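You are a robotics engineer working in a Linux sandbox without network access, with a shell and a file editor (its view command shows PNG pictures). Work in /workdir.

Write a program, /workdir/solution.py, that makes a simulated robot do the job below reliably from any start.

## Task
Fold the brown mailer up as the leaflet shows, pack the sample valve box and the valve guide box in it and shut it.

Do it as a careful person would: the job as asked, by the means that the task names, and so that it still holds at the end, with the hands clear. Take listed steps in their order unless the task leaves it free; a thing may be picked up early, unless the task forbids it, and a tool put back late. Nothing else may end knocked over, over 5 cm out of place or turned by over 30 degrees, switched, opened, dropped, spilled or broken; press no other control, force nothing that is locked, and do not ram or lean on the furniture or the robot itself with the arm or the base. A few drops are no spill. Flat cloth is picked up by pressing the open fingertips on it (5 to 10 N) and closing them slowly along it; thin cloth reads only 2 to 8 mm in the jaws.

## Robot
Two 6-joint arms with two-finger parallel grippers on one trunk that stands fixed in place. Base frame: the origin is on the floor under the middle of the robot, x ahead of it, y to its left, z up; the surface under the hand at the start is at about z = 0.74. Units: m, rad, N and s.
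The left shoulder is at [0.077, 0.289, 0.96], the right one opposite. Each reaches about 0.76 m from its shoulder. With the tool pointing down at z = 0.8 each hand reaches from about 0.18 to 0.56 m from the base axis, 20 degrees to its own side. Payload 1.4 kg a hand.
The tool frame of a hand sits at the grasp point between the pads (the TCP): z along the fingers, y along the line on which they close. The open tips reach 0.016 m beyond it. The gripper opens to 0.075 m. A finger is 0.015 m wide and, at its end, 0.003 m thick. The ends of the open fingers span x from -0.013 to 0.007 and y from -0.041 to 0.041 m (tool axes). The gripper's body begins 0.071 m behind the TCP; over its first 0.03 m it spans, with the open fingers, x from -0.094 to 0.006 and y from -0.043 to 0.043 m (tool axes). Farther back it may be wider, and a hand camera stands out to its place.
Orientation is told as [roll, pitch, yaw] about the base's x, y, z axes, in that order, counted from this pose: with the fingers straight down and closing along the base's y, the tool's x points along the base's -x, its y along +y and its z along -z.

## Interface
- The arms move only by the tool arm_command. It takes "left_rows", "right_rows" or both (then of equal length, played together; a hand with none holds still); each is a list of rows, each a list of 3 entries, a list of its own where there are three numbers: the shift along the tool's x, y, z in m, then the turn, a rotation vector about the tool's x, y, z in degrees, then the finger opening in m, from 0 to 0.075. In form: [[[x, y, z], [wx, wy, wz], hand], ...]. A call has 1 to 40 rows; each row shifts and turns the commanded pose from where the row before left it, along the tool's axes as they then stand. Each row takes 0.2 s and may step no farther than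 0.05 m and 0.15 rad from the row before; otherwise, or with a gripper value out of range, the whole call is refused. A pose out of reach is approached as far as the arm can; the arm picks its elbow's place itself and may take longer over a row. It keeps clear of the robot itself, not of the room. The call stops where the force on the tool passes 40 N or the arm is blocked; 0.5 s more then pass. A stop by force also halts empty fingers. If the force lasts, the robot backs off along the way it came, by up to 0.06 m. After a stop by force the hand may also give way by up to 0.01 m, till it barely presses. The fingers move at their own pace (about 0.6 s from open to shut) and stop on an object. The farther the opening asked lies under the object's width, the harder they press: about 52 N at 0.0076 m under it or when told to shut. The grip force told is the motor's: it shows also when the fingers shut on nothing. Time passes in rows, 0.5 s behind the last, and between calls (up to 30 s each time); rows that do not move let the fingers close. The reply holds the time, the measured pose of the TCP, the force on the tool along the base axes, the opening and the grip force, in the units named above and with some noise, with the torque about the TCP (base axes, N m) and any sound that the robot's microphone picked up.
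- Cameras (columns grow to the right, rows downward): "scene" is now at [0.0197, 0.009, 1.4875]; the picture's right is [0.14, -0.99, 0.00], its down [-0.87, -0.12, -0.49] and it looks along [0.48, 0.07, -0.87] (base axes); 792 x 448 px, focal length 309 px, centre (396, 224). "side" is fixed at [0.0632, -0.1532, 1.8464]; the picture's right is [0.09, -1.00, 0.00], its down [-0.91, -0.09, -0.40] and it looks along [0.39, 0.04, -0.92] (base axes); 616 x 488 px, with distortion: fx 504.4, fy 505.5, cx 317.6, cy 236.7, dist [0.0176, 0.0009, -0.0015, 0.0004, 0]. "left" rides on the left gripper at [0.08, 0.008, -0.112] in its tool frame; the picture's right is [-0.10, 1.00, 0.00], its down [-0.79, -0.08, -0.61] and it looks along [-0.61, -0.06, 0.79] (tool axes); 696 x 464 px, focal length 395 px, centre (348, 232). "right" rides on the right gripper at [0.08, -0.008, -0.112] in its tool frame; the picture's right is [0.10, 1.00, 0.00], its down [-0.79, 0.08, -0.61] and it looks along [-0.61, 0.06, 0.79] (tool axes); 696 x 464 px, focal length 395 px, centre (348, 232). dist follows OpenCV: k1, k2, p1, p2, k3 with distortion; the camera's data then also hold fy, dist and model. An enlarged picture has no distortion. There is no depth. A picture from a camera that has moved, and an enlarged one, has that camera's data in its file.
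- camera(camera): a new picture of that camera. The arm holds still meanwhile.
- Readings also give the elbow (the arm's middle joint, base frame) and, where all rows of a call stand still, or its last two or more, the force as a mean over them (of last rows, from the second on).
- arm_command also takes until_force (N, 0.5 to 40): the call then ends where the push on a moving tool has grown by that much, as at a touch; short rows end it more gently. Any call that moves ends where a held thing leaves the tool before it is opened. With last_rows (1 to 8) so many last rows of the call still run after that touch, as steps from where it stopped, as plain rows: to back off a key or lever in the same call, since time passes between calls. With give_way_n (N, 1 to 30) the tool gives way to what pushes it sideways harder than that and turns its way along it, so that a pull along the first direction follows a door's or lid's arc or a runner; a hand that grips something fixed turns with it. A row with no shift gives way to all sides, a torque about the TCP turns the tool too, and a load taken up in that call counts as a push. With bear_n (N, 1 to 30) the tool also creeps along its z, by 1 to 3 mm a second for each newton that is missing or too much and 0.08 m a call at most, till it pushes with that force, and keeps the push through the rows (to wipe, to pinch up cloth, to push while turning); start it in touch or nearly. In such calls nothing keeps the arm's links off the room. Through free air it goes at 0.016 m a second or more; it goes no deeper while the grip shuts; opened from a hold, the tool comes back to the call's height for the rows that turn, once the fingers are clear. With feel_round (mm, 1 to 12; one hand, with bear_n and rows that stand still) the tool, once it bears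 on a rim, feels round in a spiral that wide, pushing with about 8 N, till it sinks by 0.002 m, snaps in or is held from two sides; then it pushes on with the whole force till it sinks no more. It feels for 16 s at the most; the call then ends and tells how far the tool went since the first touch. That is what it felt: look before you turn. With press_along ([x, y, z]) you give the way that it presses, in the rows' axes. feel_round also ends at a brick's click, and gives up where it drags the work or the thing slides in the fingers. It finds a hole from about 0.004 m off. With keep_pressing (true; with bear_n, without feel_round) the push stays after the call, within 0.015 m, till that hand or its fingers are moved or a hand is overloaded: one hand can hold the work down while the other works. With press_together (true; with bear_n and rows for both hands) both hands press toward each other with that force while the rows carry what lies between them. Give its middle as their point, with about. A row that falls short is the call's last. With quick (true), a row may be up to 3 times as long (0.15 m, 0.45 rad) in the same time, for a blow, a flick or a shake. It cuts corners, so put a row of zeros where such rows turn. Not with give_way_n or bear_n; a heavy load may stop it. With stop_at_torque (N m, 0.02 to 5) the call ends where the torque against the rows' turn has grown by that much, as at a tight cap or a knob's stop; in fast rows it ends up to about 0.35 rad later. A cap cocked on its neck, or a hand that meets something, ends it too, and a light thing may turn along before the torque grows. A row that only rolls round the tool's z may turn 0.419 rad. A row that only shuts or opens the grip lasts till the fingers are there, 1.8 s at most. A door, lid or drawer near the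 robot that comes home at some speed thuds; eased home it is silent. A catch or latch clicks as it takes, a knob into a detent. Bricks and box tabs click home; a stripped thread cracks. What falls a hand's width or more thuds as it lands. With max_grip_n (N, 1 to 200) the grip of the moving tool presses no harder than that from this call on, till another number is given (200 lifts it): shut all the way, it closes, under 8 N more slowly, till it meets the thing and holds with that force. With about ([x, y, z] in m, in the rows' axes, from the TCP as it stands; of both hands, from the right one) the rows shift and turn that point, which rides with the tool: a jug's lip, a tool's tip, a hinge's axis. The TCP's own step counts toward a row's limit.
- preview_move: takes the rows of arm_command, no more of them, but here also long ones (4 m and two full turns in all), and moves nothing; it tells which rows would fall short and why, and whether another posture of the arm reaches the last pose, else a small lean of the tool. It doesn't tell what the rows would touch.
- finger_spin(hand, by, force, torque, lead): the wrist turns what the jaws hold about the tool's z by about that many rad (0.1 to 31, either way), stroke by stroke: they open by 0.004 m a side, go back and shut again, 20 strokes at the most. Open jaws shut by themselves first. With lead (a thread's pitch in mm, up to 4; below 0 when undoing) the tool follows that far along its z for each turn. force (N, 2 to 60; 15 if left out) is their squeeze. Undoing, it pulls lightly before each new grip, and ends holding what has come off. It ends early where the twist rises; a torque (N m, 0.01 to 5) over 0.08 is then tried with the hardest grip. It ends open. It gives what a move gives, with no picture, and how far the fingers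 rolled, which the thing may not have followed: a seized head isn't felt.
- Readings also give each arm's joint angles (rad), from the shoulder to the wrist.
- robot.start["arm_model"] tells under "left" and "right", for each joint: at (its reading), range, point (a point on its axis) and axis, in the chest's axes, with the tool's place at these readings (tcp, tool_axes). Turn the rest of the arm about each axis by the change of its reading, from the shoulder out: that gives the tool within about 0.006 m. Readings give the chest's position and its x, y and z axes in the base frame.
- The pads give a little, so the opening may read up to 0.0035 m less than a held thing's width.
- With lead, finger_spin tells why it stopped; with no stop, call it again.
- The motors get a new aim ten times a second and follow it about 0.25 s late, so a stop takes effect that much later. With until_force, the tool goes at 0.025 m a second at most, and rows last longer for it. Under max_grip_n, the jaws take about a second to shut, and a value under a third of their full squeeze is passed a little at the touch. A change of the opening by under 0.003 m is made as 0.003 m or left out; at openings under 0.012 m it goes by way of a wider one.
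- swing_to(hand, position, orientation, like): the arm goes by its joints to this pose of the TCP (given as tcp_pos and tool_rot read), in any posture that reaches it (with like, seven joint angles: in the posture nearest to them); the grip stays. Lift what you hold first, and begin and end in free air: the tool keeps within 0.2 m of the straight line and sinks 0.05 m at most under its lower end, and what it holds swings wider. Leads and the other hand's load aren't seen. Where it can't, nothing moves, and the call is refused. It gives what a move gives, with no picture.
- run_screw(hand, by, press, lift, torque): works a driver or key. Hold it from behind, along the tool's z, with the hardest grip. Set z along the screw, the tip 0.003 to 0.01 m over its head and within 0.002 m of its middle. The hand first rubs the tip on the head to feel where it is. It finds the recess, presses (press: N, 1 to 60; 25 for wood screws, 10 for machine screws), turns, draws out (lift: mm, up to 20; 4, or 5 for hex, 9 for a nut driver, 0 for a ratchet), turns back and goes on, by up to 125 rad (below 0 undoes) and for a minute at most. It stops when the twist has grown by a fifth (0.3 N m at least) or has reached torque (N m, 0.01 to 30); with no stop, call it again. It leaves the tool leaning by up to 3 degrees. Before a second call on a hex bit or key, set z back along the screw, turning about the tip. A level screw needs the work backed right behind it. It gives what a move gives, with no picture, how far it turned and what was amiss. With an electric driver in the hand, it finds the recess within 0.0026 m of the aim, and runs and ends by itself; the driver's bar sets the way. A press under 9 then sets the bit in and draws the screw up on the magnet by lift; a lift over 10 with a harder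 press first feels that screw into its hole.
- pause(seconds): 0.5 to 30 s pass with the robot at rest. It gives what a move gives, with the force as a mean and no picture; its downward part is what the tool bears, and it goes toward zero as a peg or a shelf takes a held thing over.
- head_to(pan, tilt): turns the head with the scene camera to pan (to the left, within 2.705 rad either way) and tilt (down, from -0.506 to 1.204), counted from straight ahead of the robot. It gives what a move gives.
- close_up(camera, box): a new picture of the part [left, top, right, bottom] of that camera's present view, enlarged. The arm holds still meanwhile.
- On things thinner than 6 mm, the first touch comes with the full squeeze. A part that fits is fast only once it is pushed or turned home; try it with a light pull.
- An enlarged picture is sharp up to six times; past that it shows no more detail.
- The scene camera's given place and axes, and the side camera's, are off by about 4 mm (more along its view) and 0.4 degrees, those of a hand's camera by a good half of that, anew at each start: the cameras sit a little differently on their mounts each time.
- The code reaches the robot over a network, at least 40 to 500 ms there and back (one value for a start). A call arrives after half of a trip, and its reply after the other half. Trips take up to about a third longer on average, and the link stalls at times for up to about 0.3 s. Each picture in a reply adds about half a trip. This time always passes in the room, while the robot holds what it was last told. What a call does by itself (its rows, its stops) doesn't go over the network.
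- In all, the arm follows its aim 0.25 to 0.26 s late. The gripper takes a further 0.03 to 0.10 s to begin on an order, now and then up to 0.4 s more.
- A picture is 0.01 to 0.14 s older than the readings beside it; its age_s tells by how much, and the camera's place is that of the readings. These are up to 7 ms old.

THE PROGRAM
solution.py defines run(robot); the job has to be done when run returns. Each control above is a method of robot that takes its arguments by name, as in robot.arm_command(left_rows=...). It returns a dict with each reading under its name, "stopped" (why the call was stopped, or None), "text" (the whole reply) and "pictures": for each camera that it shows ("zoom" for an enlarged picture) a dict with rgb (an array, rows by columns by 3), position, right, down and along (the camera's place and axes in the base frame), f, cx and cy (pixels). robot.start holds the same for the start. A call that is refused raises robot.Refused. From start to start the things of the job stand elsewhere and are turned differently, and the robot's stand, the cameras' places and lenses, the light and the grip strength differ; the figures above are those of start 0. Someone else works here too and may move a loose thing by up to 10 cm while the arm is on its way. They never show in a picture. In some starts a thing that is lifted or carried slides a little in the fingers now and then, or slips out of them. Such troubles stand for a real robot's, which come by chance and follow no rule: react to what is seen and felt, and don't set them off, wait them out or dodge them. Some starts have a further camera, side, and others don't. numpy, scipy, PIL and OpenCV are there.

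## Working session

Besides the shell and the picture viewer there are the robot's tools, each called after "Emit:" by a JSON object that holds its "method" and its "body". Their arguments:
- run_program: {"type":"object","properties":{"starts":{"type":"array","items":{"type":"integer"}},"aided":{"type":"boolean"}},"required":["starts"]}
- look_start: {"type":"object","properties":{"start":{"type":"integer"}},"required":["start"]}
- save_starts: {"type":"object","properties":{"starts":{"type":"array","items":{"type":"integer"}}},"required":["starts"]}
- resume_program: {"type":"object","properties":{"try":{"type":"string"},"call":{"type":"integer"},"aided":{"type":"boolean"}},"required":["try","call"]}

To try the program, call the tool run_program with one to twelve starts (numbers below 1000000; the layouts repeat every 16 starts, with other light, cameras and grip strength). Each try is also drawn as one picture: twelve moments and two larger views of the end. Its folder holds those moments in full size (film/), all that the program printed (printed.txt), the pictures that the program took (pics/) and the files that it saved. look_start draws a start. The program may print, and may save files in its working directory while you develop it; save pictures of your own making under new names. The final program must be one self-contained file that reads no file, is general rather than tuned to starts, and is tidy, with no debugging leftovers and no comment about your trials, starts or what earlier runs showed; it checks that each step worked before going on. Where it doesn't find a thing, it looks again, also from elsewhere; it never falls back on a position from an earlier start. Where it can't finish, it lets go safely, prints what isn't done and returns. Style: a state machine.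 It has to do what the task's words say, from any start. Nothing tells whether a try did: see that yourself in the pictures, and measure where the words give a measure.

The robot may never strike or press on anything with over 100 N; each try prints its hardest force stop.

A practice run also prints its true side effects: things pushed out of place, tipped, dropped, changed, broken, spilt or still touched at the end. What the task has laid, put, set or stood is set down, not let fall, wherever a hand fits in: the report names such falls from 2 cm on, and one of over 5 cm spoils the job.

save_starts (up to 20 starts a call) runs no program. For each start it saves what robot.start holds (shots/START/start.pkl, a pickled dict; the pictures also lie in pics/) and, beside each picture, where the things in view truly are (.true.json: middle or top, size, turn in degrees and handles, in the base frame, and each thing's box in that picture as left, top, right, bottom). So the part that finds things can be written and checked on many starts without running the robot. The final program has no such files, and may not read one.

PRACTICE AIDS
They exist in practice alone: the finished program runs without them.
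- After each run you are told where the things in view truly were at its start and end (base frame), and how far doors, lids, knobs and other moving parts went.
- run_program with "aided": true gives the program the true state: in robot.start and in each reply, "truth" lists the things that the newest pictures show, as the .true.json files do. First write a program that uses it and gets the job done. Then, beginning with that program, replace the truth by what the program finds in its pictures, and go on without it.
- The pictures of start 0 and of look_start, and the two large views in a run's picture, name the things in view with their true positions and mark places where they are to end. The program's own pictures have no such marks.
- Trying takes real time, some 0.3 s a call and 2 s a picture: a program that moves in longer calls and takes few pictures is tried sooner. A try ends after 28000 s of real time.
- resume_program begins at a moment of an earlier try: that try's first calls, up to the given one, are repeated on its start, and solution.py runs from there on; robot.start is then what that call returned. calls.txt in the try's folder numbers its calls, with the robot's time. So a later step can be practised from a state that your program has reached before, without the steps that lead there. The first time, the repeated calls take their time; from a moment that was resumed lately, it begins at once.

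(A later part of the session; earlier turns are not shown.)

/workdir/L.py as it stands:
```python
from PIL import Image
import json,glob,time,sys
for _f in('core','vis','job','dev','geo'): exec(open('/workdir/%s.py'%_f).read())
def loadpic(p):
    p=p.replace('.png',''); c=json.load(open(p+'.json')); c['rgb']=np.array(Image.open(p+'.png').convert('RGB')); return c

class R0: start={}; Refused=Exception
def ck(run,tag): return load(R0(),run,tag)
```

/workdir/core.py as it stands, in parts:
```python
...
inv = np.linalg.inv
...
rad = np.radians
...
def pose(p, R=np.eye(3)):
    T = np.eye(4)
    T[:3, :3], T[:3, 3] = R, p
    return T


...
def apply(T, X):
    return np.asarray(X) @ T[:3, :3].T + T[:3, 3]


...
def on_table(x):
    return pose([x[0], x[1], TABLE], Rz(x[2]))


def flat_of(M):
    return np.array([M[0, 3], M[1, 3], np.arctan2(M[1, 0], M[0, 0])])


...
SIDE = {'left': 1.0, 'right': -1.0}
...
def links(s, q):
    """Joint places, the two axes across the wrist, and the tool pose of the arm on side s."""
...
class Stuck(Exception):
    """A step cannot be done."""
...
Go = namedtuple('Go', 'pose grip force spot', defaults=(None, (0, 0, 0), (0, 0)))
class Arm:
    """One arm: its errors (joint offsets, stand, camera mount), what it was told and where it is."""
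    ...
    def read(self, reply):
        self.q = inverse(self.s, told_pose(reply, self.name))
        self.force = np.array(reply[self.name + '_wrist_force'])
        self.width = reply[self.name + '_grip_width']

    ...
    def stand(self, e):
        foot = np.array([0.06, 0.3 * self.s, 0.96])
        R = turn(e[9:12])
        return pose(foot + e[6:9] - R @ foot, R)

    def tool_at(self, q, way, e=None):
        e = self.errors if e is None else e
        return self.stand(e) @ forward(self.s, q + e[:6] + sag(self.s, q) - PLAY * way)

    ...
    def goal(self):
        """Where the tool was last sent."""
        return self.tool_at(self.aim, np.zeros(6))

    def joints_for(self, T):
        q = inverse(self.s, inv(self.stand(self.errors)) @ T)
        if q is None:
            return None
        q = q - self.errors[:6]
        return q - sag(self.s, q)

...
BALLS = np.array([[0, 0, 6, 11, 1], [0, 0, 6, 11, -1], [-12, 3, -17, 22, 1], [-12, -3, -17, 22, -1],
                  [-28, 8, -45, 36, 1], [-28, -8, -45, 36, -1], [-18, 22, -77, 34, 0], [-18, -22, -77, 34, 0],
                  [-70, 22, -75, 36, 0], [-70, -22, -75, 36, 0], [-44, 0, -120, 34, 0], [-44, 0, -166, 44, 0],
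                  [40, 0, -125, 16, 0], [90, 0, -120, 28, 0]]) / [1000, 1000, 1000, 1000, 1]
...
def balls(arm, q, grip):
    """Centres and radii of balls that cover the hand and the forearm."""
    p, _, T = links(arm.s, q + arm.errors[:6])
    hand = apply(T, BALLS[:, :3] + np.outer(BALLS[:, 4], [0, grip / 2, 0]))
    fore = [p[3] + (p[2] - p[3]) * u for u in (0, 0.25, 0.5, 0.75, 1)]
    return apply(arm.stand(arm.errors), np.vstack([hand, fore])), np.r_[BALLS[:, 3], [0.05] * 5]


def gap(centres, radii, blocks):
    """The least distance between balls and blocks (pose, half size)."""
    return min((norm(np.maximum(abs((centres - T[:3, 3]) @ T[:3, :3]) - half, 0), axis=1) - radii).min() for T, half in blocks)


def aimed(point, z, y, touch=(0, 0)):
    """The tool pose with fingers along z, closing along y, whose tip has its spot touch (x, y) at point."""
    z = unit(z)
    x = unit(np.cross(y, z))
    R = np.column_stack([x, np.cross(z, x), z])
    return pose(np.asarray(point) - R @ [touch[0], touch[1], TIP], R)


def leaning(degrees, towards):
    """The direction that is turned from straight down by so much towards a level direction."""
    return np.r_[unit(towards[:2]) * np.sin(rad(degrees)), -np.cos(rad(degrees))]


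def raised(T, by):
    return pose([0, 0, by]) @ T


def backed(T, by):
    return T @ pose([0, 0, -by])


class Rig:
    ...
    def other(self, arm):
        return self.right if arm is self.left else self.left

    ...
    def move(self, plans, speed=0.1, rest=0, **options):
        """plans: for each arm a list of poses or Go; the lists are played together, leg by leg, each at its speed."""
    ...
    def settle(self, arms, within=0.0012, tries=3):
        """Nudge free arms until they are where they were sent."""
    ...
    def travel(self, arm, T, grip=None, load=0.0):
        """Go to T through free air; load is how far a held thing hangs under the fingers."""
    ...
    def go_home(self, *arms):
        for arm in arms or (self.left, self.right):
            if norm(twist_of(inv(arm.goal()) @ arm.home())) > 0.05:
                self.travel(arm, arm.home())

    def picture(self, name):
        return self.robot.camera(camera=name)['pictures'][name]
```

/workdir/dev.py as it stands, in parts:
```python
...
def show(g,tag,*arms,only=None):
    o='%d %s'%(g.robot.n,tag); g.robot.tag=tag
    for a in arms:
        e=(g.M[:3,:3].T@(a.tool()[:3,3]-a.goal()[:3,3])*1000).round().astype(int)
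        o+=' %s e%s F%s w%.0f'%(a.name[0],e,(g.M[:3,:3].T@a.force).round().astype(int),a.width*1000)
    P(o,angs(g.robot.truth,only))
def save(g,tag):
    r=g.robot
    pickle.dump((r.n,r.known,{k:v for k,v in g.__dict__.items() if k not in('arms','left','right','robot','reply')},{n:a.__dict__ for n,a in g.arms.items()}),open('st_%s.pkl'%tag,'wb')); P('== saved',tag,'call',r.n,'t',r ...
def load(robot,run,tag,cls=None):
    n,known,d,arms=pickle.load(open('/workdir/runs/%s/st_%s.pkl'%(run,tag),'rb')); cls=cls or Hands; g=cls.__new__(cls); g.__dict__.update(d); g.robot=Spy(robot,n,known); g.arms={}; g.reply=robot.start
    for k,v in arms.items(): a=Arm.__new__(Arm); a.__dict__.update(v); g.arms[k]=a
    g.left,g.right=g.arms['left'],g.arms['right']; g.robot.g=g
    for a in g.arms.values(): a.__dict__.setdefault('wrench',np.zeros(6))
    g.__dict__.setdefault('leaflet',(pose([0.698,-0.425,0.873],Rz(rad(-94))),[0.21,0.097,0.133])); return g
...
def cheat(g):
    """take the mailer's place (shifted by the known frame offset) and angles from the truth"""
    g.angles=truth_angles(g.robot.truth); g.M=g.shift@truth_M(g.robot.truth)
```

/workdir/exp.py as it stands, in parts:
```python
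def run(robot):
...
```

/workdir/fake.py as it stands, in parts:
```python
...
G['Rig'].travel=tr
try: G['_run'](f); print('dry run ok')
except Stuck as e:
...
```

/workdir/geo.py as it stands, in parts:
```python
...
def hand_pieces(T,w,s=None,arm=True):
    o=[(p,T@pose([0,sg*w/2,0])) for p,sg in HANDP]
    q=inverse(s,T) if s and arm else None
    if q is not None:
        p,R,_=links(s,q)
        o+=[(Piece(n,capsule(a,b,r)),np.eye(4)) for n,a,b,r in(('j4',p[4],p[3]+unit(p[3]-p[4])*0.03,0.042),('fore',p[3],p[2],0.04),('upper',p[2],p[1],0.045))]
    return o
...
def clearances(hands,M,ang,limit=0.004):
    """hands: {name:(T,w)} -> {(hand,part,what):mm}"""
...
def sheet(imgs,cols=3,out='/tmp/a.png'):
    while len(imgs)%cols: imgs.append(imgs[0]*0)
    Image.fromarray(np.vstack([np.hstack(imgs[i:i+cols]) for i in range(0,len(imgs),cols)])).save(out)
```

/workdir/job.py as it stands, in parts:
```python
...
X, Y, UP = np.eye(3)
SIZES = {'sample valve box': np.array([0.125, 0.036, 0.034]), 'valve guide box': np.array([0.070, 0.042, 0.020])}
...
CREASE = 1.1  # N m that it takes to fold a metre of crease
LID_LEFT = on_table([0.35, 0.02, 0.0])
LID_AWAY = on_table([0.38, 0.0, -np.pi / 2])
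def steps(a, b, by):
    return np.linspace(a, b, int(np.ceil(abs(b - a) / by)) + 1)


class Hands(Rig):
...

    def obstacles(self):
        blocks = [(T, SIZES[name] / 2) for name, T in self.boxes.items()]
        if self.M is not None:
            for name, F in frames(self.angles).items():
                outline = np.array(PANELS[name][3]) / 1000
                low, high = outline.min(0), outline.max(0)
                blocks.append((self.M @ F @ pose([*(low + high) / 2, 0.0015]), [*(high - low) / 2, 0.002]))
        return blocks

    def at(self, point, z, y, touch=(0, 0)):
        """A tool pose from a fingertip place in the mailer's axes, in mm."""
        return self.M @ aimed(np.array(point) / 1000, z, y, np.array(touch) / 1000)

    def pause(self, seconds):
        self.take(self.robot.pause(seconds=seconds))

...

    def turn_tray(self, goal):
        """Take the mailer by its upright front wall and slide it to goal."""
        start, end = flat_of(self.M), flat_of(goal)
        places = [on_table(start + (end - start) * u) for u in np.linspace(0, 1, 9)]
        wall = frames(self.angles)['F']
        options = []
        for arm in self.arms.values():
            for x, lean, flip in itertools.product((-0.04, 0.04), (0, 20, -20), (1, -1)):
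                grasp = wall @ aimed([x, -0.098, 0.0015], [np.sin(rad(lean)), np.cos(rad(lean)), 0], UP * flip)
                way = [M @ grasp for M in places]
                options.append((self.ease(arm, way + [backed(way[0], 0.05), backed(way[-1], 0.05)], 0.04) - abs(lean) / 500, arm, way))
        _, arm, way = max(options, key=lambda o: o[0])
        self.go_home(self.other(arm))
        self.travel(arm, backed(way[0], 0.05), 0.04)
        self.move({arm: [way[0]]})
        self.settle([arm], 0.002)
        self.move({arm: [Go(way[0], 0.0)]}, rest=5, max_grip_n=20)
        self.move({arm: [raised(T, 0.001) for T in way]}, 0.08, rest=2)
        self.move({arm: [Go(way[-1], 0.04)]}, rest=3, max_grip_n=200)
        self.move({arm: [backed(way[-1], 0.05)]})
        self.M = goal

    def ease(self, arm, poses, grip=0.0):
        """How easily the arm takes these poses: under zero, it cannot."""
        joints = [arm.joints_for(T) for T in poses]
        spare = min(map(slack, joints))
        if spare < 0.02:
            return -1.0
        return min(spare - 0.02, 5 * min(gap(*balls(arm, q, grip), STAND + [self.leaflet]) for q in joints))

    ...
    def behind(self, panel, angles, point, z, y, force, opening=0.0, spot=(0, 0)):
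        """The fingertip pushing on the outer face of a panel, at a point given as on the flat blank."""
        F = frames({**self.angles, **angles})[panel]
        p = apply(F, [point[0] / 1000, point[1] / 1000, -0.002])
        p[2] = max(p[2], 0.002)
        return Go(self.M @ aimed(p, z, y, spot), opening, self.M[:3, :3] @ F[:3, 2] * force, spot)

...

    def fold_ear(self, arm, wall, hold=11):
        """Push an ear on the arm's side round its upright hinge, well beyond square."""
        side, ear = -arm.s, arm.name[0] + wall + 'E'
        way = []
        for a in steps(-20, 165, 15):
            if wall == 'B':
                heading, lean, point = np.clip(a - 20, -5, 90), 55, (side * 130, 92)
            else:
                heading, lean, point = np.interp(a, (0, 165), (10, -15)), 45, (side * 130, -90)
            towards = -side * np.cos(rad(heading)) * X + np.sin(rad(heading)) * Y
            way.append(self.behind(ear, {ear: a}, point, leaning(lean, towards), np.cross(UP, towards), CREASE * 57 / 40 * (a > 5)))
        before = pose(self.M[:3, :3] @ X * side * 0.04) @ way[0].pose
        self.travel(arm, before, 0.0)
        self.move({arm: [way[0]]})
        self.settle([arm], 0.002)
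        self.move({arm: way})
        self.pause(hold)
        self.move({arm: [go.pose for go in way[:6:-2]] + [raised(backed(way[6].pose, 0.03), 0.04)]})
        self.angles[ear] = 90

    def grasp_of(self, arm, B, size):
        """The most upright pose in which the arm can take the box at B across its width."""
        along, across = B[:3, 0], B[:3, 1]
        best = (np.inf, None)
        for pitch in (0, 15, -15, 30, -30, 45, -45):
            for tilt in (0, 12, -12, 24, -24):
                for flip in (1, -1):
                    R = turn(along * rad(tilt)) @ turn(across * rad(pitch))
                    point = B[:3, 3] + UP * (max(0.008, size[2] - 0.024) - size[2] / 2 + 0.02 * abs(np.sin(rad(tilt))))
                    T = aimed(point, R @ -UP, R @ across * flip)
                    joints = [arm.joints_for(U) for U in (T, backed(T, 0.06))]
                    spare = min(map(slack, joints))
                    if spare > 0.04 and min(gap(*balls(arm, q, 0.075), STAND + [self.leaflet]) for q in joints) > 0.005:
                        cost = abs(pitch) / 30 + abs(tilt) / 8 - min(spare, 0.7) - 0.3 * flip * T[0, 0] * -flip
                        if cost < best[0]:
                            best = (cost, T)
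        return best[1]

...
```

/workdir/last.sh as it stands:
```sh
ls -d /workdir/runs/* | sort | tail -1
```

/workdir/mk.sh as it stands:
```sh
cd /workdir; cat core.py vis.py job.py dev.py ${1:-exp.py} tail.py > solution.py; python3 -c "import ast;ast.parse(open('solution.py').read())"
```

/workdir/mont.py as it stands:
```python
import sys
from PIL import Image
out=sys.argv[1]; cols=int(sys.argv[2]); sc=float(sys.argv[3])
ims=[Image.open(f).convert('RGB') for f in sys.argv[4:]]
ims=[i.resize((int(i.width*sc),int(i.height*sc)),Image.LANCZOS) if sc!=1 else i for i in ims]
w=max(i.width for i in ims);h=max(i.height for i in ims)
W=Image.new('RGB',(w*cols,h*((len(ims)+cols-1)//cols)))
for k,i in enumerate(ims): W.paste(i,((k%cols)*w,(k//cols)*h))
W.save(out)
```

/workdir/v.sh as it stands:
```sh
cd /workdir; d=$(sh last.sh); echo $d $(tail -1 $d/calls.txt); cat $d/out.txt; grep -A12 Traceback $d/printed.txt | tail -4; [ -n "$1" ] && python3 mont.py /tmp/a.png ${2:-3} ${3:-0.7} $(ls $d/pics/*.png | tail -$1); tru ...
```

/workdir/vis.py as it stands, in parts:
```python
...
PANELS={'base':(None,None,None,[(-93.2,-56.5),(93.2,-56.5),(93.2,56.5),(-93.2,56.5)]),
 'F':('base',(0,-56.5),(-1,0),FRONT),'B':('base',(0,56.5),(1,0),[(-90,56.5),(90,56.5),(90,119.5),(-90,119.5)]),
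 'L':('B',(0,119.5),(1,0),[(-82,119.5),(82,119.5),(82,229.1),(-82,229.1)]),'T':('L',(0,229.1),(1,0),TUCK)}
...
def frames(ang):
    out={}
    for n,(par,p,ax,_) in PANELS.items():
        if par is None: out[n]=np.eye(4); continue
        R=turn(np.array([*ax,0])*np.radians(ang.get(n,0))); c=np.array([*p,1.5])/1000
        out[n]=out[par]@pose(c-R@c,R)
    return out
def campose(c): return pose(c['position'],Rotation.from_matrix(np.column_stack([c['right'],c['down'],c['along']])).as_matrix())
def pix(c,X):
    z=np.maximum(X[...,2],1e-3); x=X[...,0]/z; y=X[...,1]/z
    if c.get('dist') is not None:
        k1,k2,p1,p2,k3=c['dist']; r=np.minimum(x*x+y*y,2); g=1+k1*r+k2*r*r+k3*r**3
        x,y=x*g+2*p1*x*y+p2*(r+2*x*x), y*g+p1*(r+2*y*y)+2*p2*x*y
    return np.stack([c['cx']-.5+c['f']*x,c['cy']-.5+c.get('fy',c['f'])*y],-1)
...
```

View /tmp/a.png

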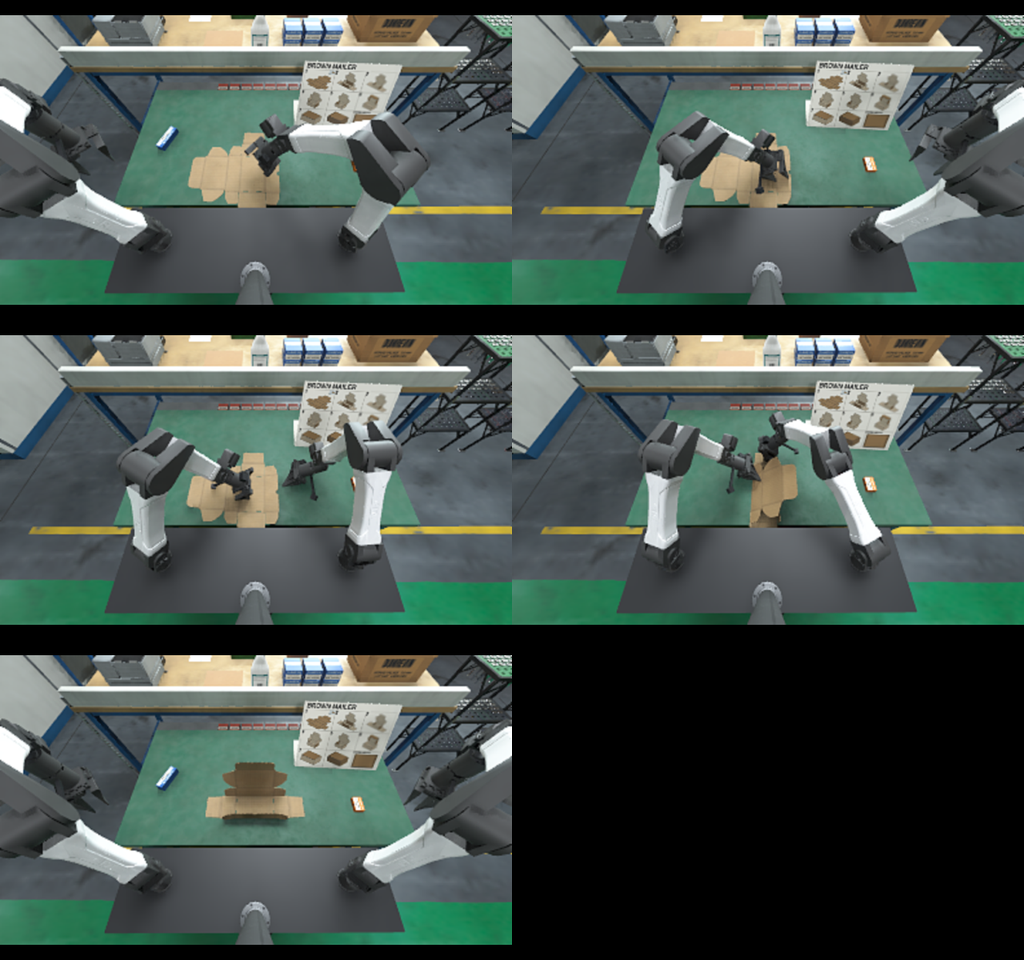

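```bash
cd /workdir && cat > t10.py <<'E'
exec(open('L.py').read())
import pickle
ims=[]
for run,n in(('shots/13',0),('shots/6',0)):
    st=pickle.load(open(run+'/start.pkl','rb')); E=pickle.load(open('errors.pkl','rb'))
    for cam in st['pictures']:
        if cam in('left','right'): continue
        c=st['pictures'][cam]; k=3 if cam=='scene' else 2.2; img=cv2.resize(c['rgb'],None,fx=k,fy=k,interpolation=cv2.INTER_CUBIC); img=np.clip((img/255.)**0.6*255,0,255).astype(np.uint8); C=inv(campose(c)); us=[]
        for nm in SIDE:
            a=Arm(nm,st)
            e=E.get(int(run[6:]))
            if e is not None: a.errors=np.array(e[nm])[:18]
            p,R,T=links(a.s,a.q+a.errors[:6]); S=a.stand(a.errors)
            for X_,r,col in [(p[4],.044,(255,0,0)),(p[3],.05,(255,0,0)),(p[4]+R[:,0]*.065,.036,(255,255,0)),((p[3]+p[4])/2+R[:,0]*.05,.036,(0,255,255))]:
                Xc=apply(C@S,X_); u=(pix(c,Xc)+.5)*k; us.append(u); cv2.circle(img,tuple(u.astype(int)),int(k*c['f']*r/Xc[2]),col,1)
        u=np.mean(us,0).astype(int); y0=max(0,u[1]-190); x0=max(0,u[0]-320); im=np.zeros((380,640,3),np.uint8); t=img[y0:y0+380,x0:x0+640]; im[:t.shape[0],:t.shape[1]]=t; ims.append(im)
sheet(ims,2)
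E
python3 t10.py
```

```text
(no output)
```

View /tmp/a.png

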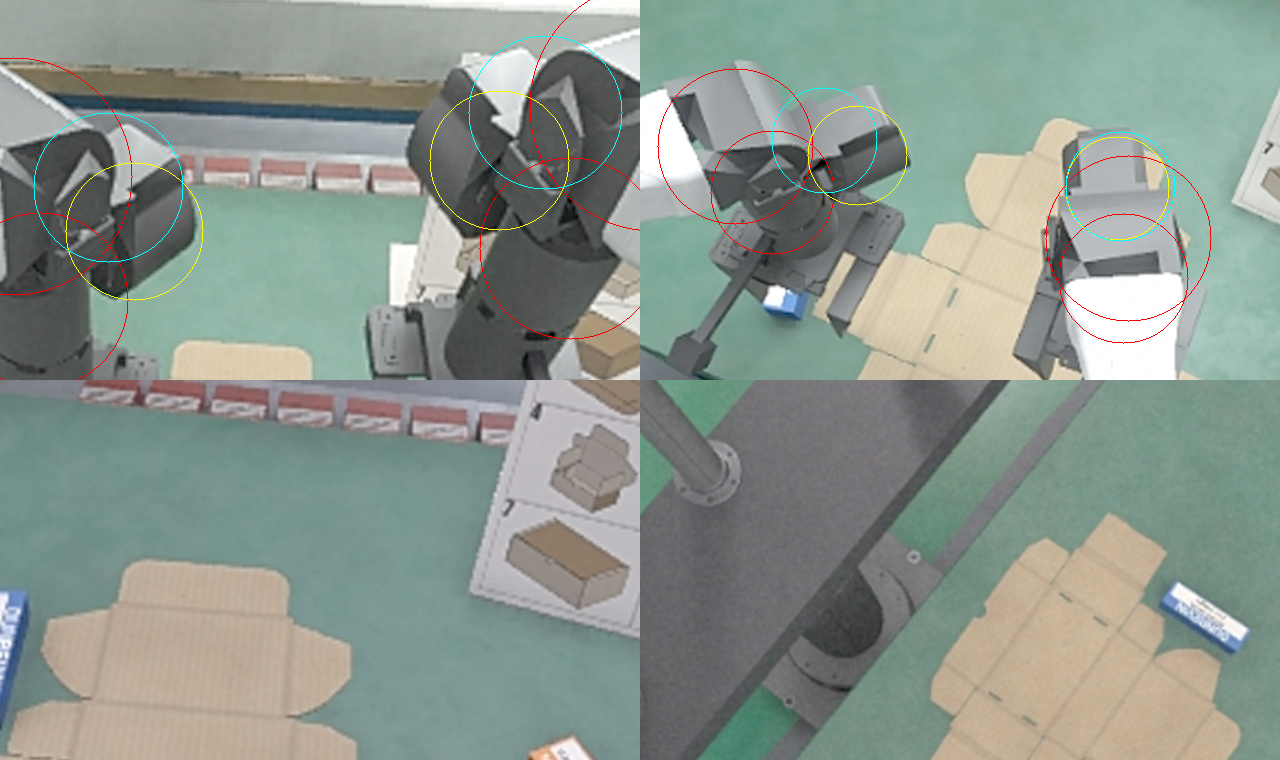

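```bash
cd /workdir && python3 - <<'E'
s=open('core.py').read()
s=s.replace('''    p, _, T = links(arm.s, q + arm.errors[:6])''','''    p, R, T = links(arm.s, q + arm.errors[:6])''')
s=s.replace('''    fore = [p[3] + (p[2] - p[3]) * u for u in (0, 0.25, 0.5, 0.75, 1)]
    return apply(arm.stand(arm.errors), np.vstack([hand, fore])), np.r_[BALLS[:, 3], [0.05] * 5]''','''    motor = [p[4] + R[:, 0] * 0.066, (p[3] + p[4]) / 2 + R[:, 0] * 0.055]
    fore = [p[3] + (p[2] - p[3]) * u for u in (0, 0.25, 0.5, 0.75, 1)]
    return apply(arm.stand(arm.errors), np.vstack([hand, motor, fore])), np.r_[BALLS[:, 3], 0.042, 0.038, [0.05] * 5]''')
open('core.py','w').write(s)
s=open('geo.py').read()
s=s.replace("in(('j4',","in(('j5',p[4]+R[:,0]*.035,p[4]+R[:,0]*.095,0.034),('j4',")
open('geo.py','w').write(s)
s=open('job.py').read()
a=s.index('    def obstacles('); b=s.index('    def at(')
s=s[:a]+'''    def panels(self, M, names):
        """Blocks round some panels of the mailer at M."""
        blocks, places = [], frames(self.angles)
        for name in names:
            outline = np.array(PANELS[name][3]) / 1000
            low, high = outline.min(0), outline.max(0)
            blocks.append((M @ places[name] @ pose([*(low + high) / 2, 0.0015]), [*(high - low) / 2, 0.002]))
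        return blocks

    def obstacles(self):
        return [(T, SIZES[name] / 2) for name, T in self.boxes.items()] + ([] if self.M is None else self.panels(self.M, PANELS))

'''+s[b:]
a=s.index('    def turn_tray('); b=s.index('    def ease(')
s=s[:a]+'''    def wall_grasp(self, x, lean, flip, upright=84):
        """A tool pose, in the mailer's axes, that has the front wall's top between the fingertips."""
        return frames({'F': upright})['F'] @ aimed([x, -0.101, 0.0015], [np.sin(rad(lean)), np.cos(rad(lean)), 0], UP * flip)

    def pinch(self, arm, T, force=0):
        self.travel(arm, raised(T, 0.045), 0.04)
        self.move({arm: [T]})
        self.settle([arm], 0.002)
        self.move({arm: [Go(T, 0.0)]}, rest=5, max_grip_n=25)
        if force:
            self.move({arm: [Go(T, None, -force * UP)]})

    def let_go(self, arm):
        T = arm.goal()
        self.move({arm: [T, Go(T, 0.04)]}, rest=2, max_grip_n=200)
        self.move({arm: [raised(T, 0.045)]})

    def hold_front(self, arm):
        """Hold the mailer down by its upright front wall, from the arm's own side."""
        self.pinch(arm, self.M @ self.wall_grasp(-0.05 * arm.s, 42 * arm.s, arm.s, 86), 12)

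    def turn_tray(self, goal):
        """Take the mailer by its upright front wall and slide it to goal."""
        start, end = flat_of(self.M), flat_of(goal)
        places = [on_table(start + (end - start) * u) for u in np.linspace(0, 1, 9)]
        options = []
        for arm, x, lean, flip in itertools.product(self.arms.values(), (-0.06, -0.03, 0.03, 0.06), (0, 15, -15, 30, -30), (1, -1)):
            way = [M @ self.wall_grasp(x, lean, flip, 80) for M in places]
            ease = self.ease(arm, way + [raised(way[0], 0.045), raised(way[-1], 0.045)], 0.04)
            if ease > 0:
                room = min(gap(*(b[10:] for b in balls(arm, arm.joints_for(T), 0)), self.panels(M, LID)) for M, T in zip(places, way))
                options.append((min(ease, 8 * room), arm, way))
        if not options:
            raise Stuck('no hand can turn the mailer')
        _, arm, way = max(options, key=lambda o: o[0])
        self.go_home(self.other(arm))
        self.pinch(arm, way[0])
        self.move({arm: [raised(T, 0.001) for T in way]}, 0.08, rest=2)
        self.M = goal
        self.let_go(arm)

'''+s[b:]
s=s.replace("LID_LEFT = ","LID = ('L', 'T', 'lW', 'rW')\nLID_LEFT = ")
a=s.index('    def fold_ear('); b=s.index('    def grasp_of(')
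s=s[:a]+'''    def fold_ear(self, arm, wall, hold=11):
        """Push an ear on the arm's side round its upright hinge, well beyond square."""
        side, ear = -arm.s, arm.name[0] + wall + 'E'
        way = []
        for a in steps(-25, 165, 15):
            if wall == 'B':
                heading, lean = np.clip(a - 20, -5, 85), np.interp(a, (50, 110), (49, 45))
                point = side * np.interp(a, (50, 110), (133, 128)), np.interp(a, (0, 40, 100), (70, 74, 92))
            else:
                heading, lean, point = np.interp(a, (0, 165), (10, -15)), 45, (side * 130, -np.interp(a, (0, 100), (72, 86)))
            towards = -side * np.cos(rad(heading)) * X + np.sin(rad(heading)) * Y
            way.append(self.behind(ear, {ear: a}, point, leaning(lean, towards), np.cross(UP, towards), CREASE * 57 / 40 * (a > 5)))
        before = pose(self.M[:3, :3] @ [side * 0.04, 0, 0.02]) @ way[0].pose
        self.travel(arm, before, 0.0)
        self.move({arm: [way[0]]})
        self.settle([arm], 0.002)
        self.move({arm: way})
        self.pause(hold)
        self.move({arm: [go.pose for go in way[:6:-2]] + [raised(backed(way[6].pose, 0.03), 0.04)]})
        self.angles[ear] = 90

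'''+s[b:]
open('job.py','w').write(s)
s=open('fake.py').read()
s=s.replace("try: G['_run']","""if len(sys.argv)>2:
    REP={}; lim=float(sys.argv[2])/1000
    def fo(g,paths,*a,_o=G['Rig'].follow,**k):
        import inspect; st=inspect.stack(); fr=[x for x in st if x.function=='run'][0]; i=st.index(fr)
        key=(fr.lineno,st[i-1].function,'travel' if any(x.function in('travel','tr') for x in st) else '')
        if REP.get('key')!=key: flush(); REP['key']=key
        for marks in list(zip(*paths.values()))[::-1][::1 if not key[2] else 2]:
            h={n:(x.goal(),max(x.grip,0.003)) for n,x in g.arms.items()}
            for x,m in zip(paths,marks): h[x.name]=(x.tool_at(m[0],np.zeros(6)),m[1])
            for kk,v in clearances(h,g.M,g.angles,lim).items():
                if kk[0] in[x.name[0] for x in paths] or kk[2]=='LEFT': REP.setdefault('c',{})[kk]=min(v,REP.get('c',{}).get(kk,99))
        return _o(g,paths,*a,**k)
    def flush():
        if REP.get('c'): print(*REP['key'],' '.join('%s.%s/%s=%d'%(*k,v) for k,v in REP['c'].items() if not(k[1]=='tip' and k[2] in('table','base'))))
        REP.clear()
    G['Rig'].follow=fo
    import atexit; atexit.register(flush)
try: G['_run']""")
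open('fake.py','w').write(s)
E
cat > exp.py <<'E'
def run(robot):
    g=load(robot,'030_start13','B'); L,R=g.left,g.right
    def look(tag):
        g.picture('scene'); cheat(g); show(g,tag)
    g.turn_tray(LID_AWAY)
    g.go_home(); look('turned'); save(g,'T')
    for a in(R,L):
        h=g.other(a); g.hold_front(h); show(g,'hold',h)
        g.fold_ear(a,'B'); show(g,'ear',L,R)
        g.fold_ear(a,'F'); show(g,'ear',L,R)
        g.go_home(a); g.let_go(h); g.go_home(h); look('ears'); save(g,'E'+a.name[0])
E
sh mk.sh; time python3 fake.py 13 6
```

```text
962 turn_tray  l.tip/F=-1 l.finger/F=1
965 hold_front  l.tip/F=-2 l.finger/F=-2
966 fold_ear  r.finger/rW=-5 r.body/rW=-7 r.finger/L=0 r.body/L=3 r.tip/rBE=-3 r.finger/rBE=-3 r.tip/rO=5
967 fold_ear  r.tip/rFE=-4 r.finger/rFE=-5 r.j5/T=2
968 let_go  l.tip/F=-2 l.finger/F=-2
965 hold_front  r.tip/F=-2 r.finger/F=-2
966 fold_ear  l.finger/lW=-5 l.body/lW=-7 l.finger/L=0 l.body/L=3 r.finger/LEFT=12 l.tip/lBE=-3 l.finger/lBE=-3 l.tip/lO=5
967 fold_ear  l.tip/lFE=-3 l.finger/lFE=-5 l.j5/T=2
968 let_go  r.tip/F=-2 r.finger/F=-2
dry run ok
real	0m9.565s
user	0m9.611s
sys	0m0.098s
```

```bash
cd /workdir && python3 - <<'E'
s=open('job.py').read()
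a=s.index('    def fold_ear('); b=s.index('    def grasp_of(')
s=s[:a]+'''    def fold_ear(self, arm, wall, hold=11):
        """Push an ear on the arm's side round its upright hinge, well beyond square; low down, so that its wall stays put."""
        side, back, ear = -arm.s, (1 if wall == 'B' else -1), arm.name[0] + wall + 'E'
        way = []
        for a in steps(-8, 165, 15):
            heading = np.clip(a - 10, -5, 85) if wall == 'B' else 10
            point = side * np.interp(a, (50, 110), (134, 129)), back * np.interp(a, (0, 40, 100), (73, 76, 90))
            towards = -side * np.cos(rad(heading)) * X + np.sin(rad(heading)) * Y
            way.append(self.behind(ear, {ear: a}, point, leaning(52, towards), np.cross(UP, towards), CREASE * 57 / 40 * (a > 0)))
        ready = pose(self.M[:3, :3] @ Y * back * 0.012) @ way[0].pose
        self.travel(arm, pose(self.M[:3, :3] @ [side * 0.04, 0, 0.02]) @ ready, 0.0)
        self.move({arm: [ready]}, 0.07)
        self.settle([arm], 0.002)
        self.move({arm: way})
        self.pause(hold)
        self.move({arm: [go.pose for go in way[:5:-2]] + [raised(backed(way[6].pose, 0.04), 0.03)]})
        self.angles[ear] = 90

'''+s[b:]
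open('job.py','w').write(s)
E
sh mk.sh; python3 fake.py 13 6
```

```text
959 turn_tray  l.tip/F=-1 l.finger/F=1
962 hold_front  l.tip/F=-2 l.finger/F=-2
963 fold_ear  r.finger/rW=-3 r.body/rW=0 r.tip/rBE=-4 r.finger/rBE=1
964 fold_ear  r.tip/rFE=-4 r.tip/F=2 r.finger/F=-8 r.finger/rFE=-6
965 let_go  l.tip/F=-2 l.finger/F=-2
962 hold_front  r.tip/F=-2 r.finger/F=-2
963 fold_ear  l.finger/lW=-3 l.body/lW=0 r.finger/LEFT=10 l.tip/lBE=-4 l.finger/lBE=1
964 fold_ear  l.tip/lFE=-4 l.tip/F=2 l.finger/F=-8 l.finger/lFE=-6
965 let_go  r.tip/F=-2 r.finger/F=-2
dry run ok
```

```bash
cd /workdir && sed -i "s/if wall == 'B' else 10$/if wall == 'B' else np.interp(a, (60, 150), (10, -8))/" job.py && sh mk.sh; python3 fake.py 13 6 | grep 964
```

```text
964 fold_ear  r.tip/rFE=-4 r.finger/F=4 r.finger/rFE=0
964 fold_ear  l.tip/lFE=-4 l.finger/F=4 l.finger/lFE=0
```

Emit:
{"method": "resume_program", "body": {"try": "030_start13", "call": 186, "aided": true}}

```text
start 13: the program ran to its end; ended at 681 s after 58 calls; force stops 0; side effects: none; picture: runs/031_start13/film.png
truly, at the start (base frame, m): brown mailer middle [0.356, -0.043, 0.741], turned -91.0 degrees; sample valve box middle [0.353, 0.221, 0.757], turned -167.0 degrees; brown mailer inside top [0.36, -0.043, 0.743], turned -91.0 degrees; valve guide box middle [0.416, -0.375, 0.75], turned 103.0 degrees; brown mailer left front ear middle [0.27, 0.073, 0.741], turned to -0.0 degrees (shut 90.0, open 0.0); brown mailer left outer wall middle [0.357, 0.082, 0.741], turned to -0.0 degrees (shut 90.0, open 0.0); brown mailer left wall top middle [0.357, 0.117, 0.741], turned to 0.0 degrees (shut 90.0, open 0.0); brown mailer left inner wall middle [0.358, 0.151, 0.741], turned to 0.0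 degrees (shut 90.0, open 0.0); brown mailer right front ear middle [0.268, -0.157, 0.741], turned to -0.0 degrees (shut 90.0, open 0.0); brown mailer right outer wall middle [0.354, -0.168, 0.741], turned to -0.0 degrees (shut 90.0, open 0.0); brown mailer right wall top middle [0.354, -0.203, 0.741], turned to 0.0 degrees (shut 90.0, open 0.0); brown mailer front wall middle [0.268, -0.042, 0.741], turned to 0.0 degrees (shut 90.0, open 0.0); brown mailer right inner wall middle [0.354, -0.237, 0.741], turned to 0.0 degrees (shut 90.0, open 0.0); brown mailer left back ear middle [0.444, 0.071, 0.741], turned to 0.0 degrees (shut 90.0, open 0.0); brown mailer right back ear middle [0.441, -0.159, 0.741], turned to 0.0 degrees (shut 90.0, open 0.0); brown mailer back wall middle [0.444, -0.044, 0.741], turned to -0.0 degrees (shut 90.0, open 0.0)
truly, at the end (base frame, m): brown mailer middle [0.377, 0.0, 0.741], turned -89.0 degrees; sample valve box middle [0.529, 0.435, 0.757], turned 158.0 degrees; brown mailer inside top [0.381, 0.0, 0.743], turned -89.0 degrees; valve guide box middle [0.386, -0.476, 0.75], turned 179.0 degrees; brown mailer left inner wall middle [0.375, 0.194, 0.742], turned to -0.0 degrees (shut 90.0, open 0.0); brown mailer right inner wall middle [0.379, -0.194, 0.743], turned to 0.2 degrees (shut 90.0, open 0.0); brown mailer left wall top middle [0.375, 0.16, 0.742], turned to -0.0 degrees (shut 90.0, open 0.0); brown mailer right wall top middle [0.378, -0.16, 0.742], turned to -0.2 degrees (shut 90.0, open 0.0)
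truly, parts that move: brown mailer left front ear turns from 90 (shut) to 0 (open) degrees: -0 at the start, -21.4 to 172 on the way, 103.2 at the end; brown mailer left outer wall turns from 90 (shut) to 0 (open) degrees: -0 at the start, -0 to 0.6 on the way, 0.5 at the end; brown mailer left wall top turns from 90 (shut) to 0 (open) degrees: 0 at the start, 0 to 0 on the way, -0 at the end; brown mailer left inner wall turns from 90 (shut) to 0 (open) degrees: 0 at the start, 0 to 0 on the way, -0 at the end; brown mailer right front ear turns from 90 (shut) to 0 (open) degrees: -0 at the start, -21.4 to 172 on the way, 103.1 at the end; brown mailer right outer wall turns from 90 (shut) to 0 (open) degrees: -0 at the start, -0 to 0.7 on the way, 0.7 at the end; brown mailer right wall top turns from 90 (shut) to 0 (open) degrees: 0 at the start, -0.2 to 0.2 on the way, -0.2 at the end; brown mailer front wall turns from 90 (shut) to 0 (open) degrees: 0 at the start, 0 to 144.2 on the way, 85.5 at the end
```

```bash
cd /workdir && sh v.sh
```

```text
/workdir/runs/031_start13 244 681.1 s camera
198 turned B=82 F=80 T=19 lFE=-8 rFE=-8 M(377 -3 0)-90/0
== saved T call 198 t 513.4
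204 hold l e[ 0 -3 -1] F[ 0  0 12] w3 B=80 F=86 T=19 lFE=-8 rFE=-8 M(377 -2 1)-90/0
212 ear l e[-1 -3 -1] F[ 0 -1 12] w3 r e[0 2 0] F[1 1 0] w0 B=64 F=85 T=19 lFE=-8 rBE=91 rFE=-8 rW=49 M(379 0 1)-89/0
217 ear l e[-1 -3 -2] F[ 0  1 12] w3 r e[-1  1 -1] F[-1  0 -2] w0 B=64 F=85 T=19 lFE=-8 rBE=91 rFE=103 rW=49 M(378 0 1)-90/0
222 ears B=64 F=86 T=19 lFE=-8 rBE=91 rFE=103 rW=49 M(378 -1 0)-90/0
== saved Er call 222 t 597.9
226 hold r e[ 2 -1 -5] F[ 1  0 14] w3 B=65 F=86 T=19 lFE=-8 rBE=91 rFE=103 rW=48 M(377 0 0)-89/0
231 ear l e[-1  0  1] F[ 0  1 -1] w0 r e[ 2 -2 -5] F[ 2  0 14] w3 B=63 F=86 T=19 lBE=97 lFE=-8 rBE=91 rFE=103 rW=48 M(377 0 0)-89/0
239 ear l e[-1 -2  0] F[ 1 -1 -2] w0 r e[ 2 -2 -5] F[ 1  0 14] w3 B=63 F=85 T=19 lBE=97 lFE=103 rBE=91 rFE=103 rW=48 M(377 0 1)-89/0
244 ears B=63 F=86 T=19 lBE=97 lFE=103 rBE=91 rFE=103 rW=48 M(377 0 0)-89/0
== saved El call 244 t 680.9
```

```bash
cd /workdir; python3 lv.py - 205 212 | cut -c1-170; python3 lv.py - 227 231 | cut -c1-170; python3 lv.py - "r(700,-150,420)" 208 210 230
```

```text
205 l[-50 -63  44] e[ 0 -3 -1] F[ 1  0 11] w3 r[174  80  35] e[ 1 -1 -2] F[0 0 0] w0 B=80 F=86 T=19 lFE=-8 rFE=-8 M(377 -2 1)-90/0
206 l[-50 -63  44] e[ 0 -3 -1] F[ 1  0 12] w3 r[138  83  18] e[5 3 2] F[4 1 2] w0 B=80 F=86 T=19 lFE=-8 rFE=-8 M(378 -2 0)-90/0
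207 l[-50 -63  44] e[ 0 -3 -1] F[ 0  0 11] w3 r[136  82  18] e[3 2 2] F[ 5 -1  2] w0 B=80 F=85 T=19 lFE=-8 rFE=-8 M(378 -1 0)-90/0
208 l[-50 -63  44] e[ 0 -3 -1] F[ 1  1 13] w3 r[137  82  18] e[4 2 1] F[ 3 -1  2] w0 B=80 F=85 T=19 lFE=-8 rFE=-8 M(378 -1 0)-89/0
209 l[-50 -63  44] e[ 0 -3 -1] F[ 1  0 12] w3 r[137  82  17] e[4 2 1] F[ 4 -1  2] w0 B=80 F=85 T=19 lFE=-8 rFE=-8 M(378 -1 0)-89/0
210 l[-51 -63  44] e[-1 -3 -1] F[ 1 -1 11] w3 r[54 53 39] e[1 5 2] F[ 1 -2  1] w0 B=63 F=85 T=19 lFE=-8 rBE=152 rFE=-8 rW=49 M(379 0 0)-89/0
211 l[-51 -63  44] e[-1 -3 -1] F[ 1  0 12] w3 r[54 54 39] e[1 6 3] F[ 0 -2  2] w0 B=63 F=85 T=19 lFE=-8 rBE=152 rFE=-8 rW=49 M(379 0 0)-89/0
212 l[-51 -63  44] e[-1 -3 -1] F[ 0 -1 12] w3 r[113  -6  90] e[0 2 0] F[1 1 0] w0 B=64 F=85 T=19 lFE=-8 rBE=91 rFE=-8 rW=49 M(379 0 1)-89/0
227 l[-173   83   32] e[ 0 -2 -1] F[ 0 -1  1] w0 r[ 52 -61  41] e[ 2 -2 -5] F[ 1  0 14] w3 B=65 F=86 T=19 lFE=-8 rBE=91 rFE=103 rW=48 M(377 0 0)-89/0
228 l[-132   83   12] e[ 1 -1  0] F[-1  0  1] w0 r[ 52 -61  41] e[ 2 -2 -5] F[ 2  0 13] w3 B=65 F=86 T=19 lFE=-8 rBE=91 rFE=103 rW=48 M(377 0 0)-89/0
229 l[-55  59  38] e[-2  0  1] F[ 0 -1  3] w0 r[ 52 -62  41] e[ 2 -2 -5] F[ 1  1 12] w3 B=60 F=86 T=19 lBE=162 lFE=-8 rBE=91 rFE=103 rW=48 M(377 0 0)-89/0
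230 l[-55  60  38] e[-2  1  1] F[-1 -2  1] w0 r[ 52 -62  41] e[ 2 -2 -5] F[ 0  1 13] w3 B=60 F=86 T=19 lBE=162 lFE=-8 rBE=91 rFE=103 rW=48 M(377 0 0)-89/0
231 l[-114    4  100] e[-1  0  1] F[ 0  1 -1] w0 r[ 52 -62  41] e[ 2 -2 -5] F[ 2  0 14] w3 B=63 F=86 T=19 lBE=97 lFE=-8 rBE=91 rFE=103 rW=48 M(377 0 0)-89/0
208 {('l', 'tip', 'F'): -3, ('l', 'finger', 'F'): -2, ('r', 'finger', 'rW'): -1, ('r', 'body', 'rW'): 3}
210 {('l', 'tip', 'F'): -2, ('l', 'finger', 'F'): -2, ('r', 'tip', 'rBE'): -2}
230 {('l', 'tip', 'lBE'): 2, ('r', 'tip', 'F'): -2, ('r', 'finger', 'F'): -2, ('r', 'finger', 'rFE'): 3, ('r', 'finger', 'LEFT'): 13}
```

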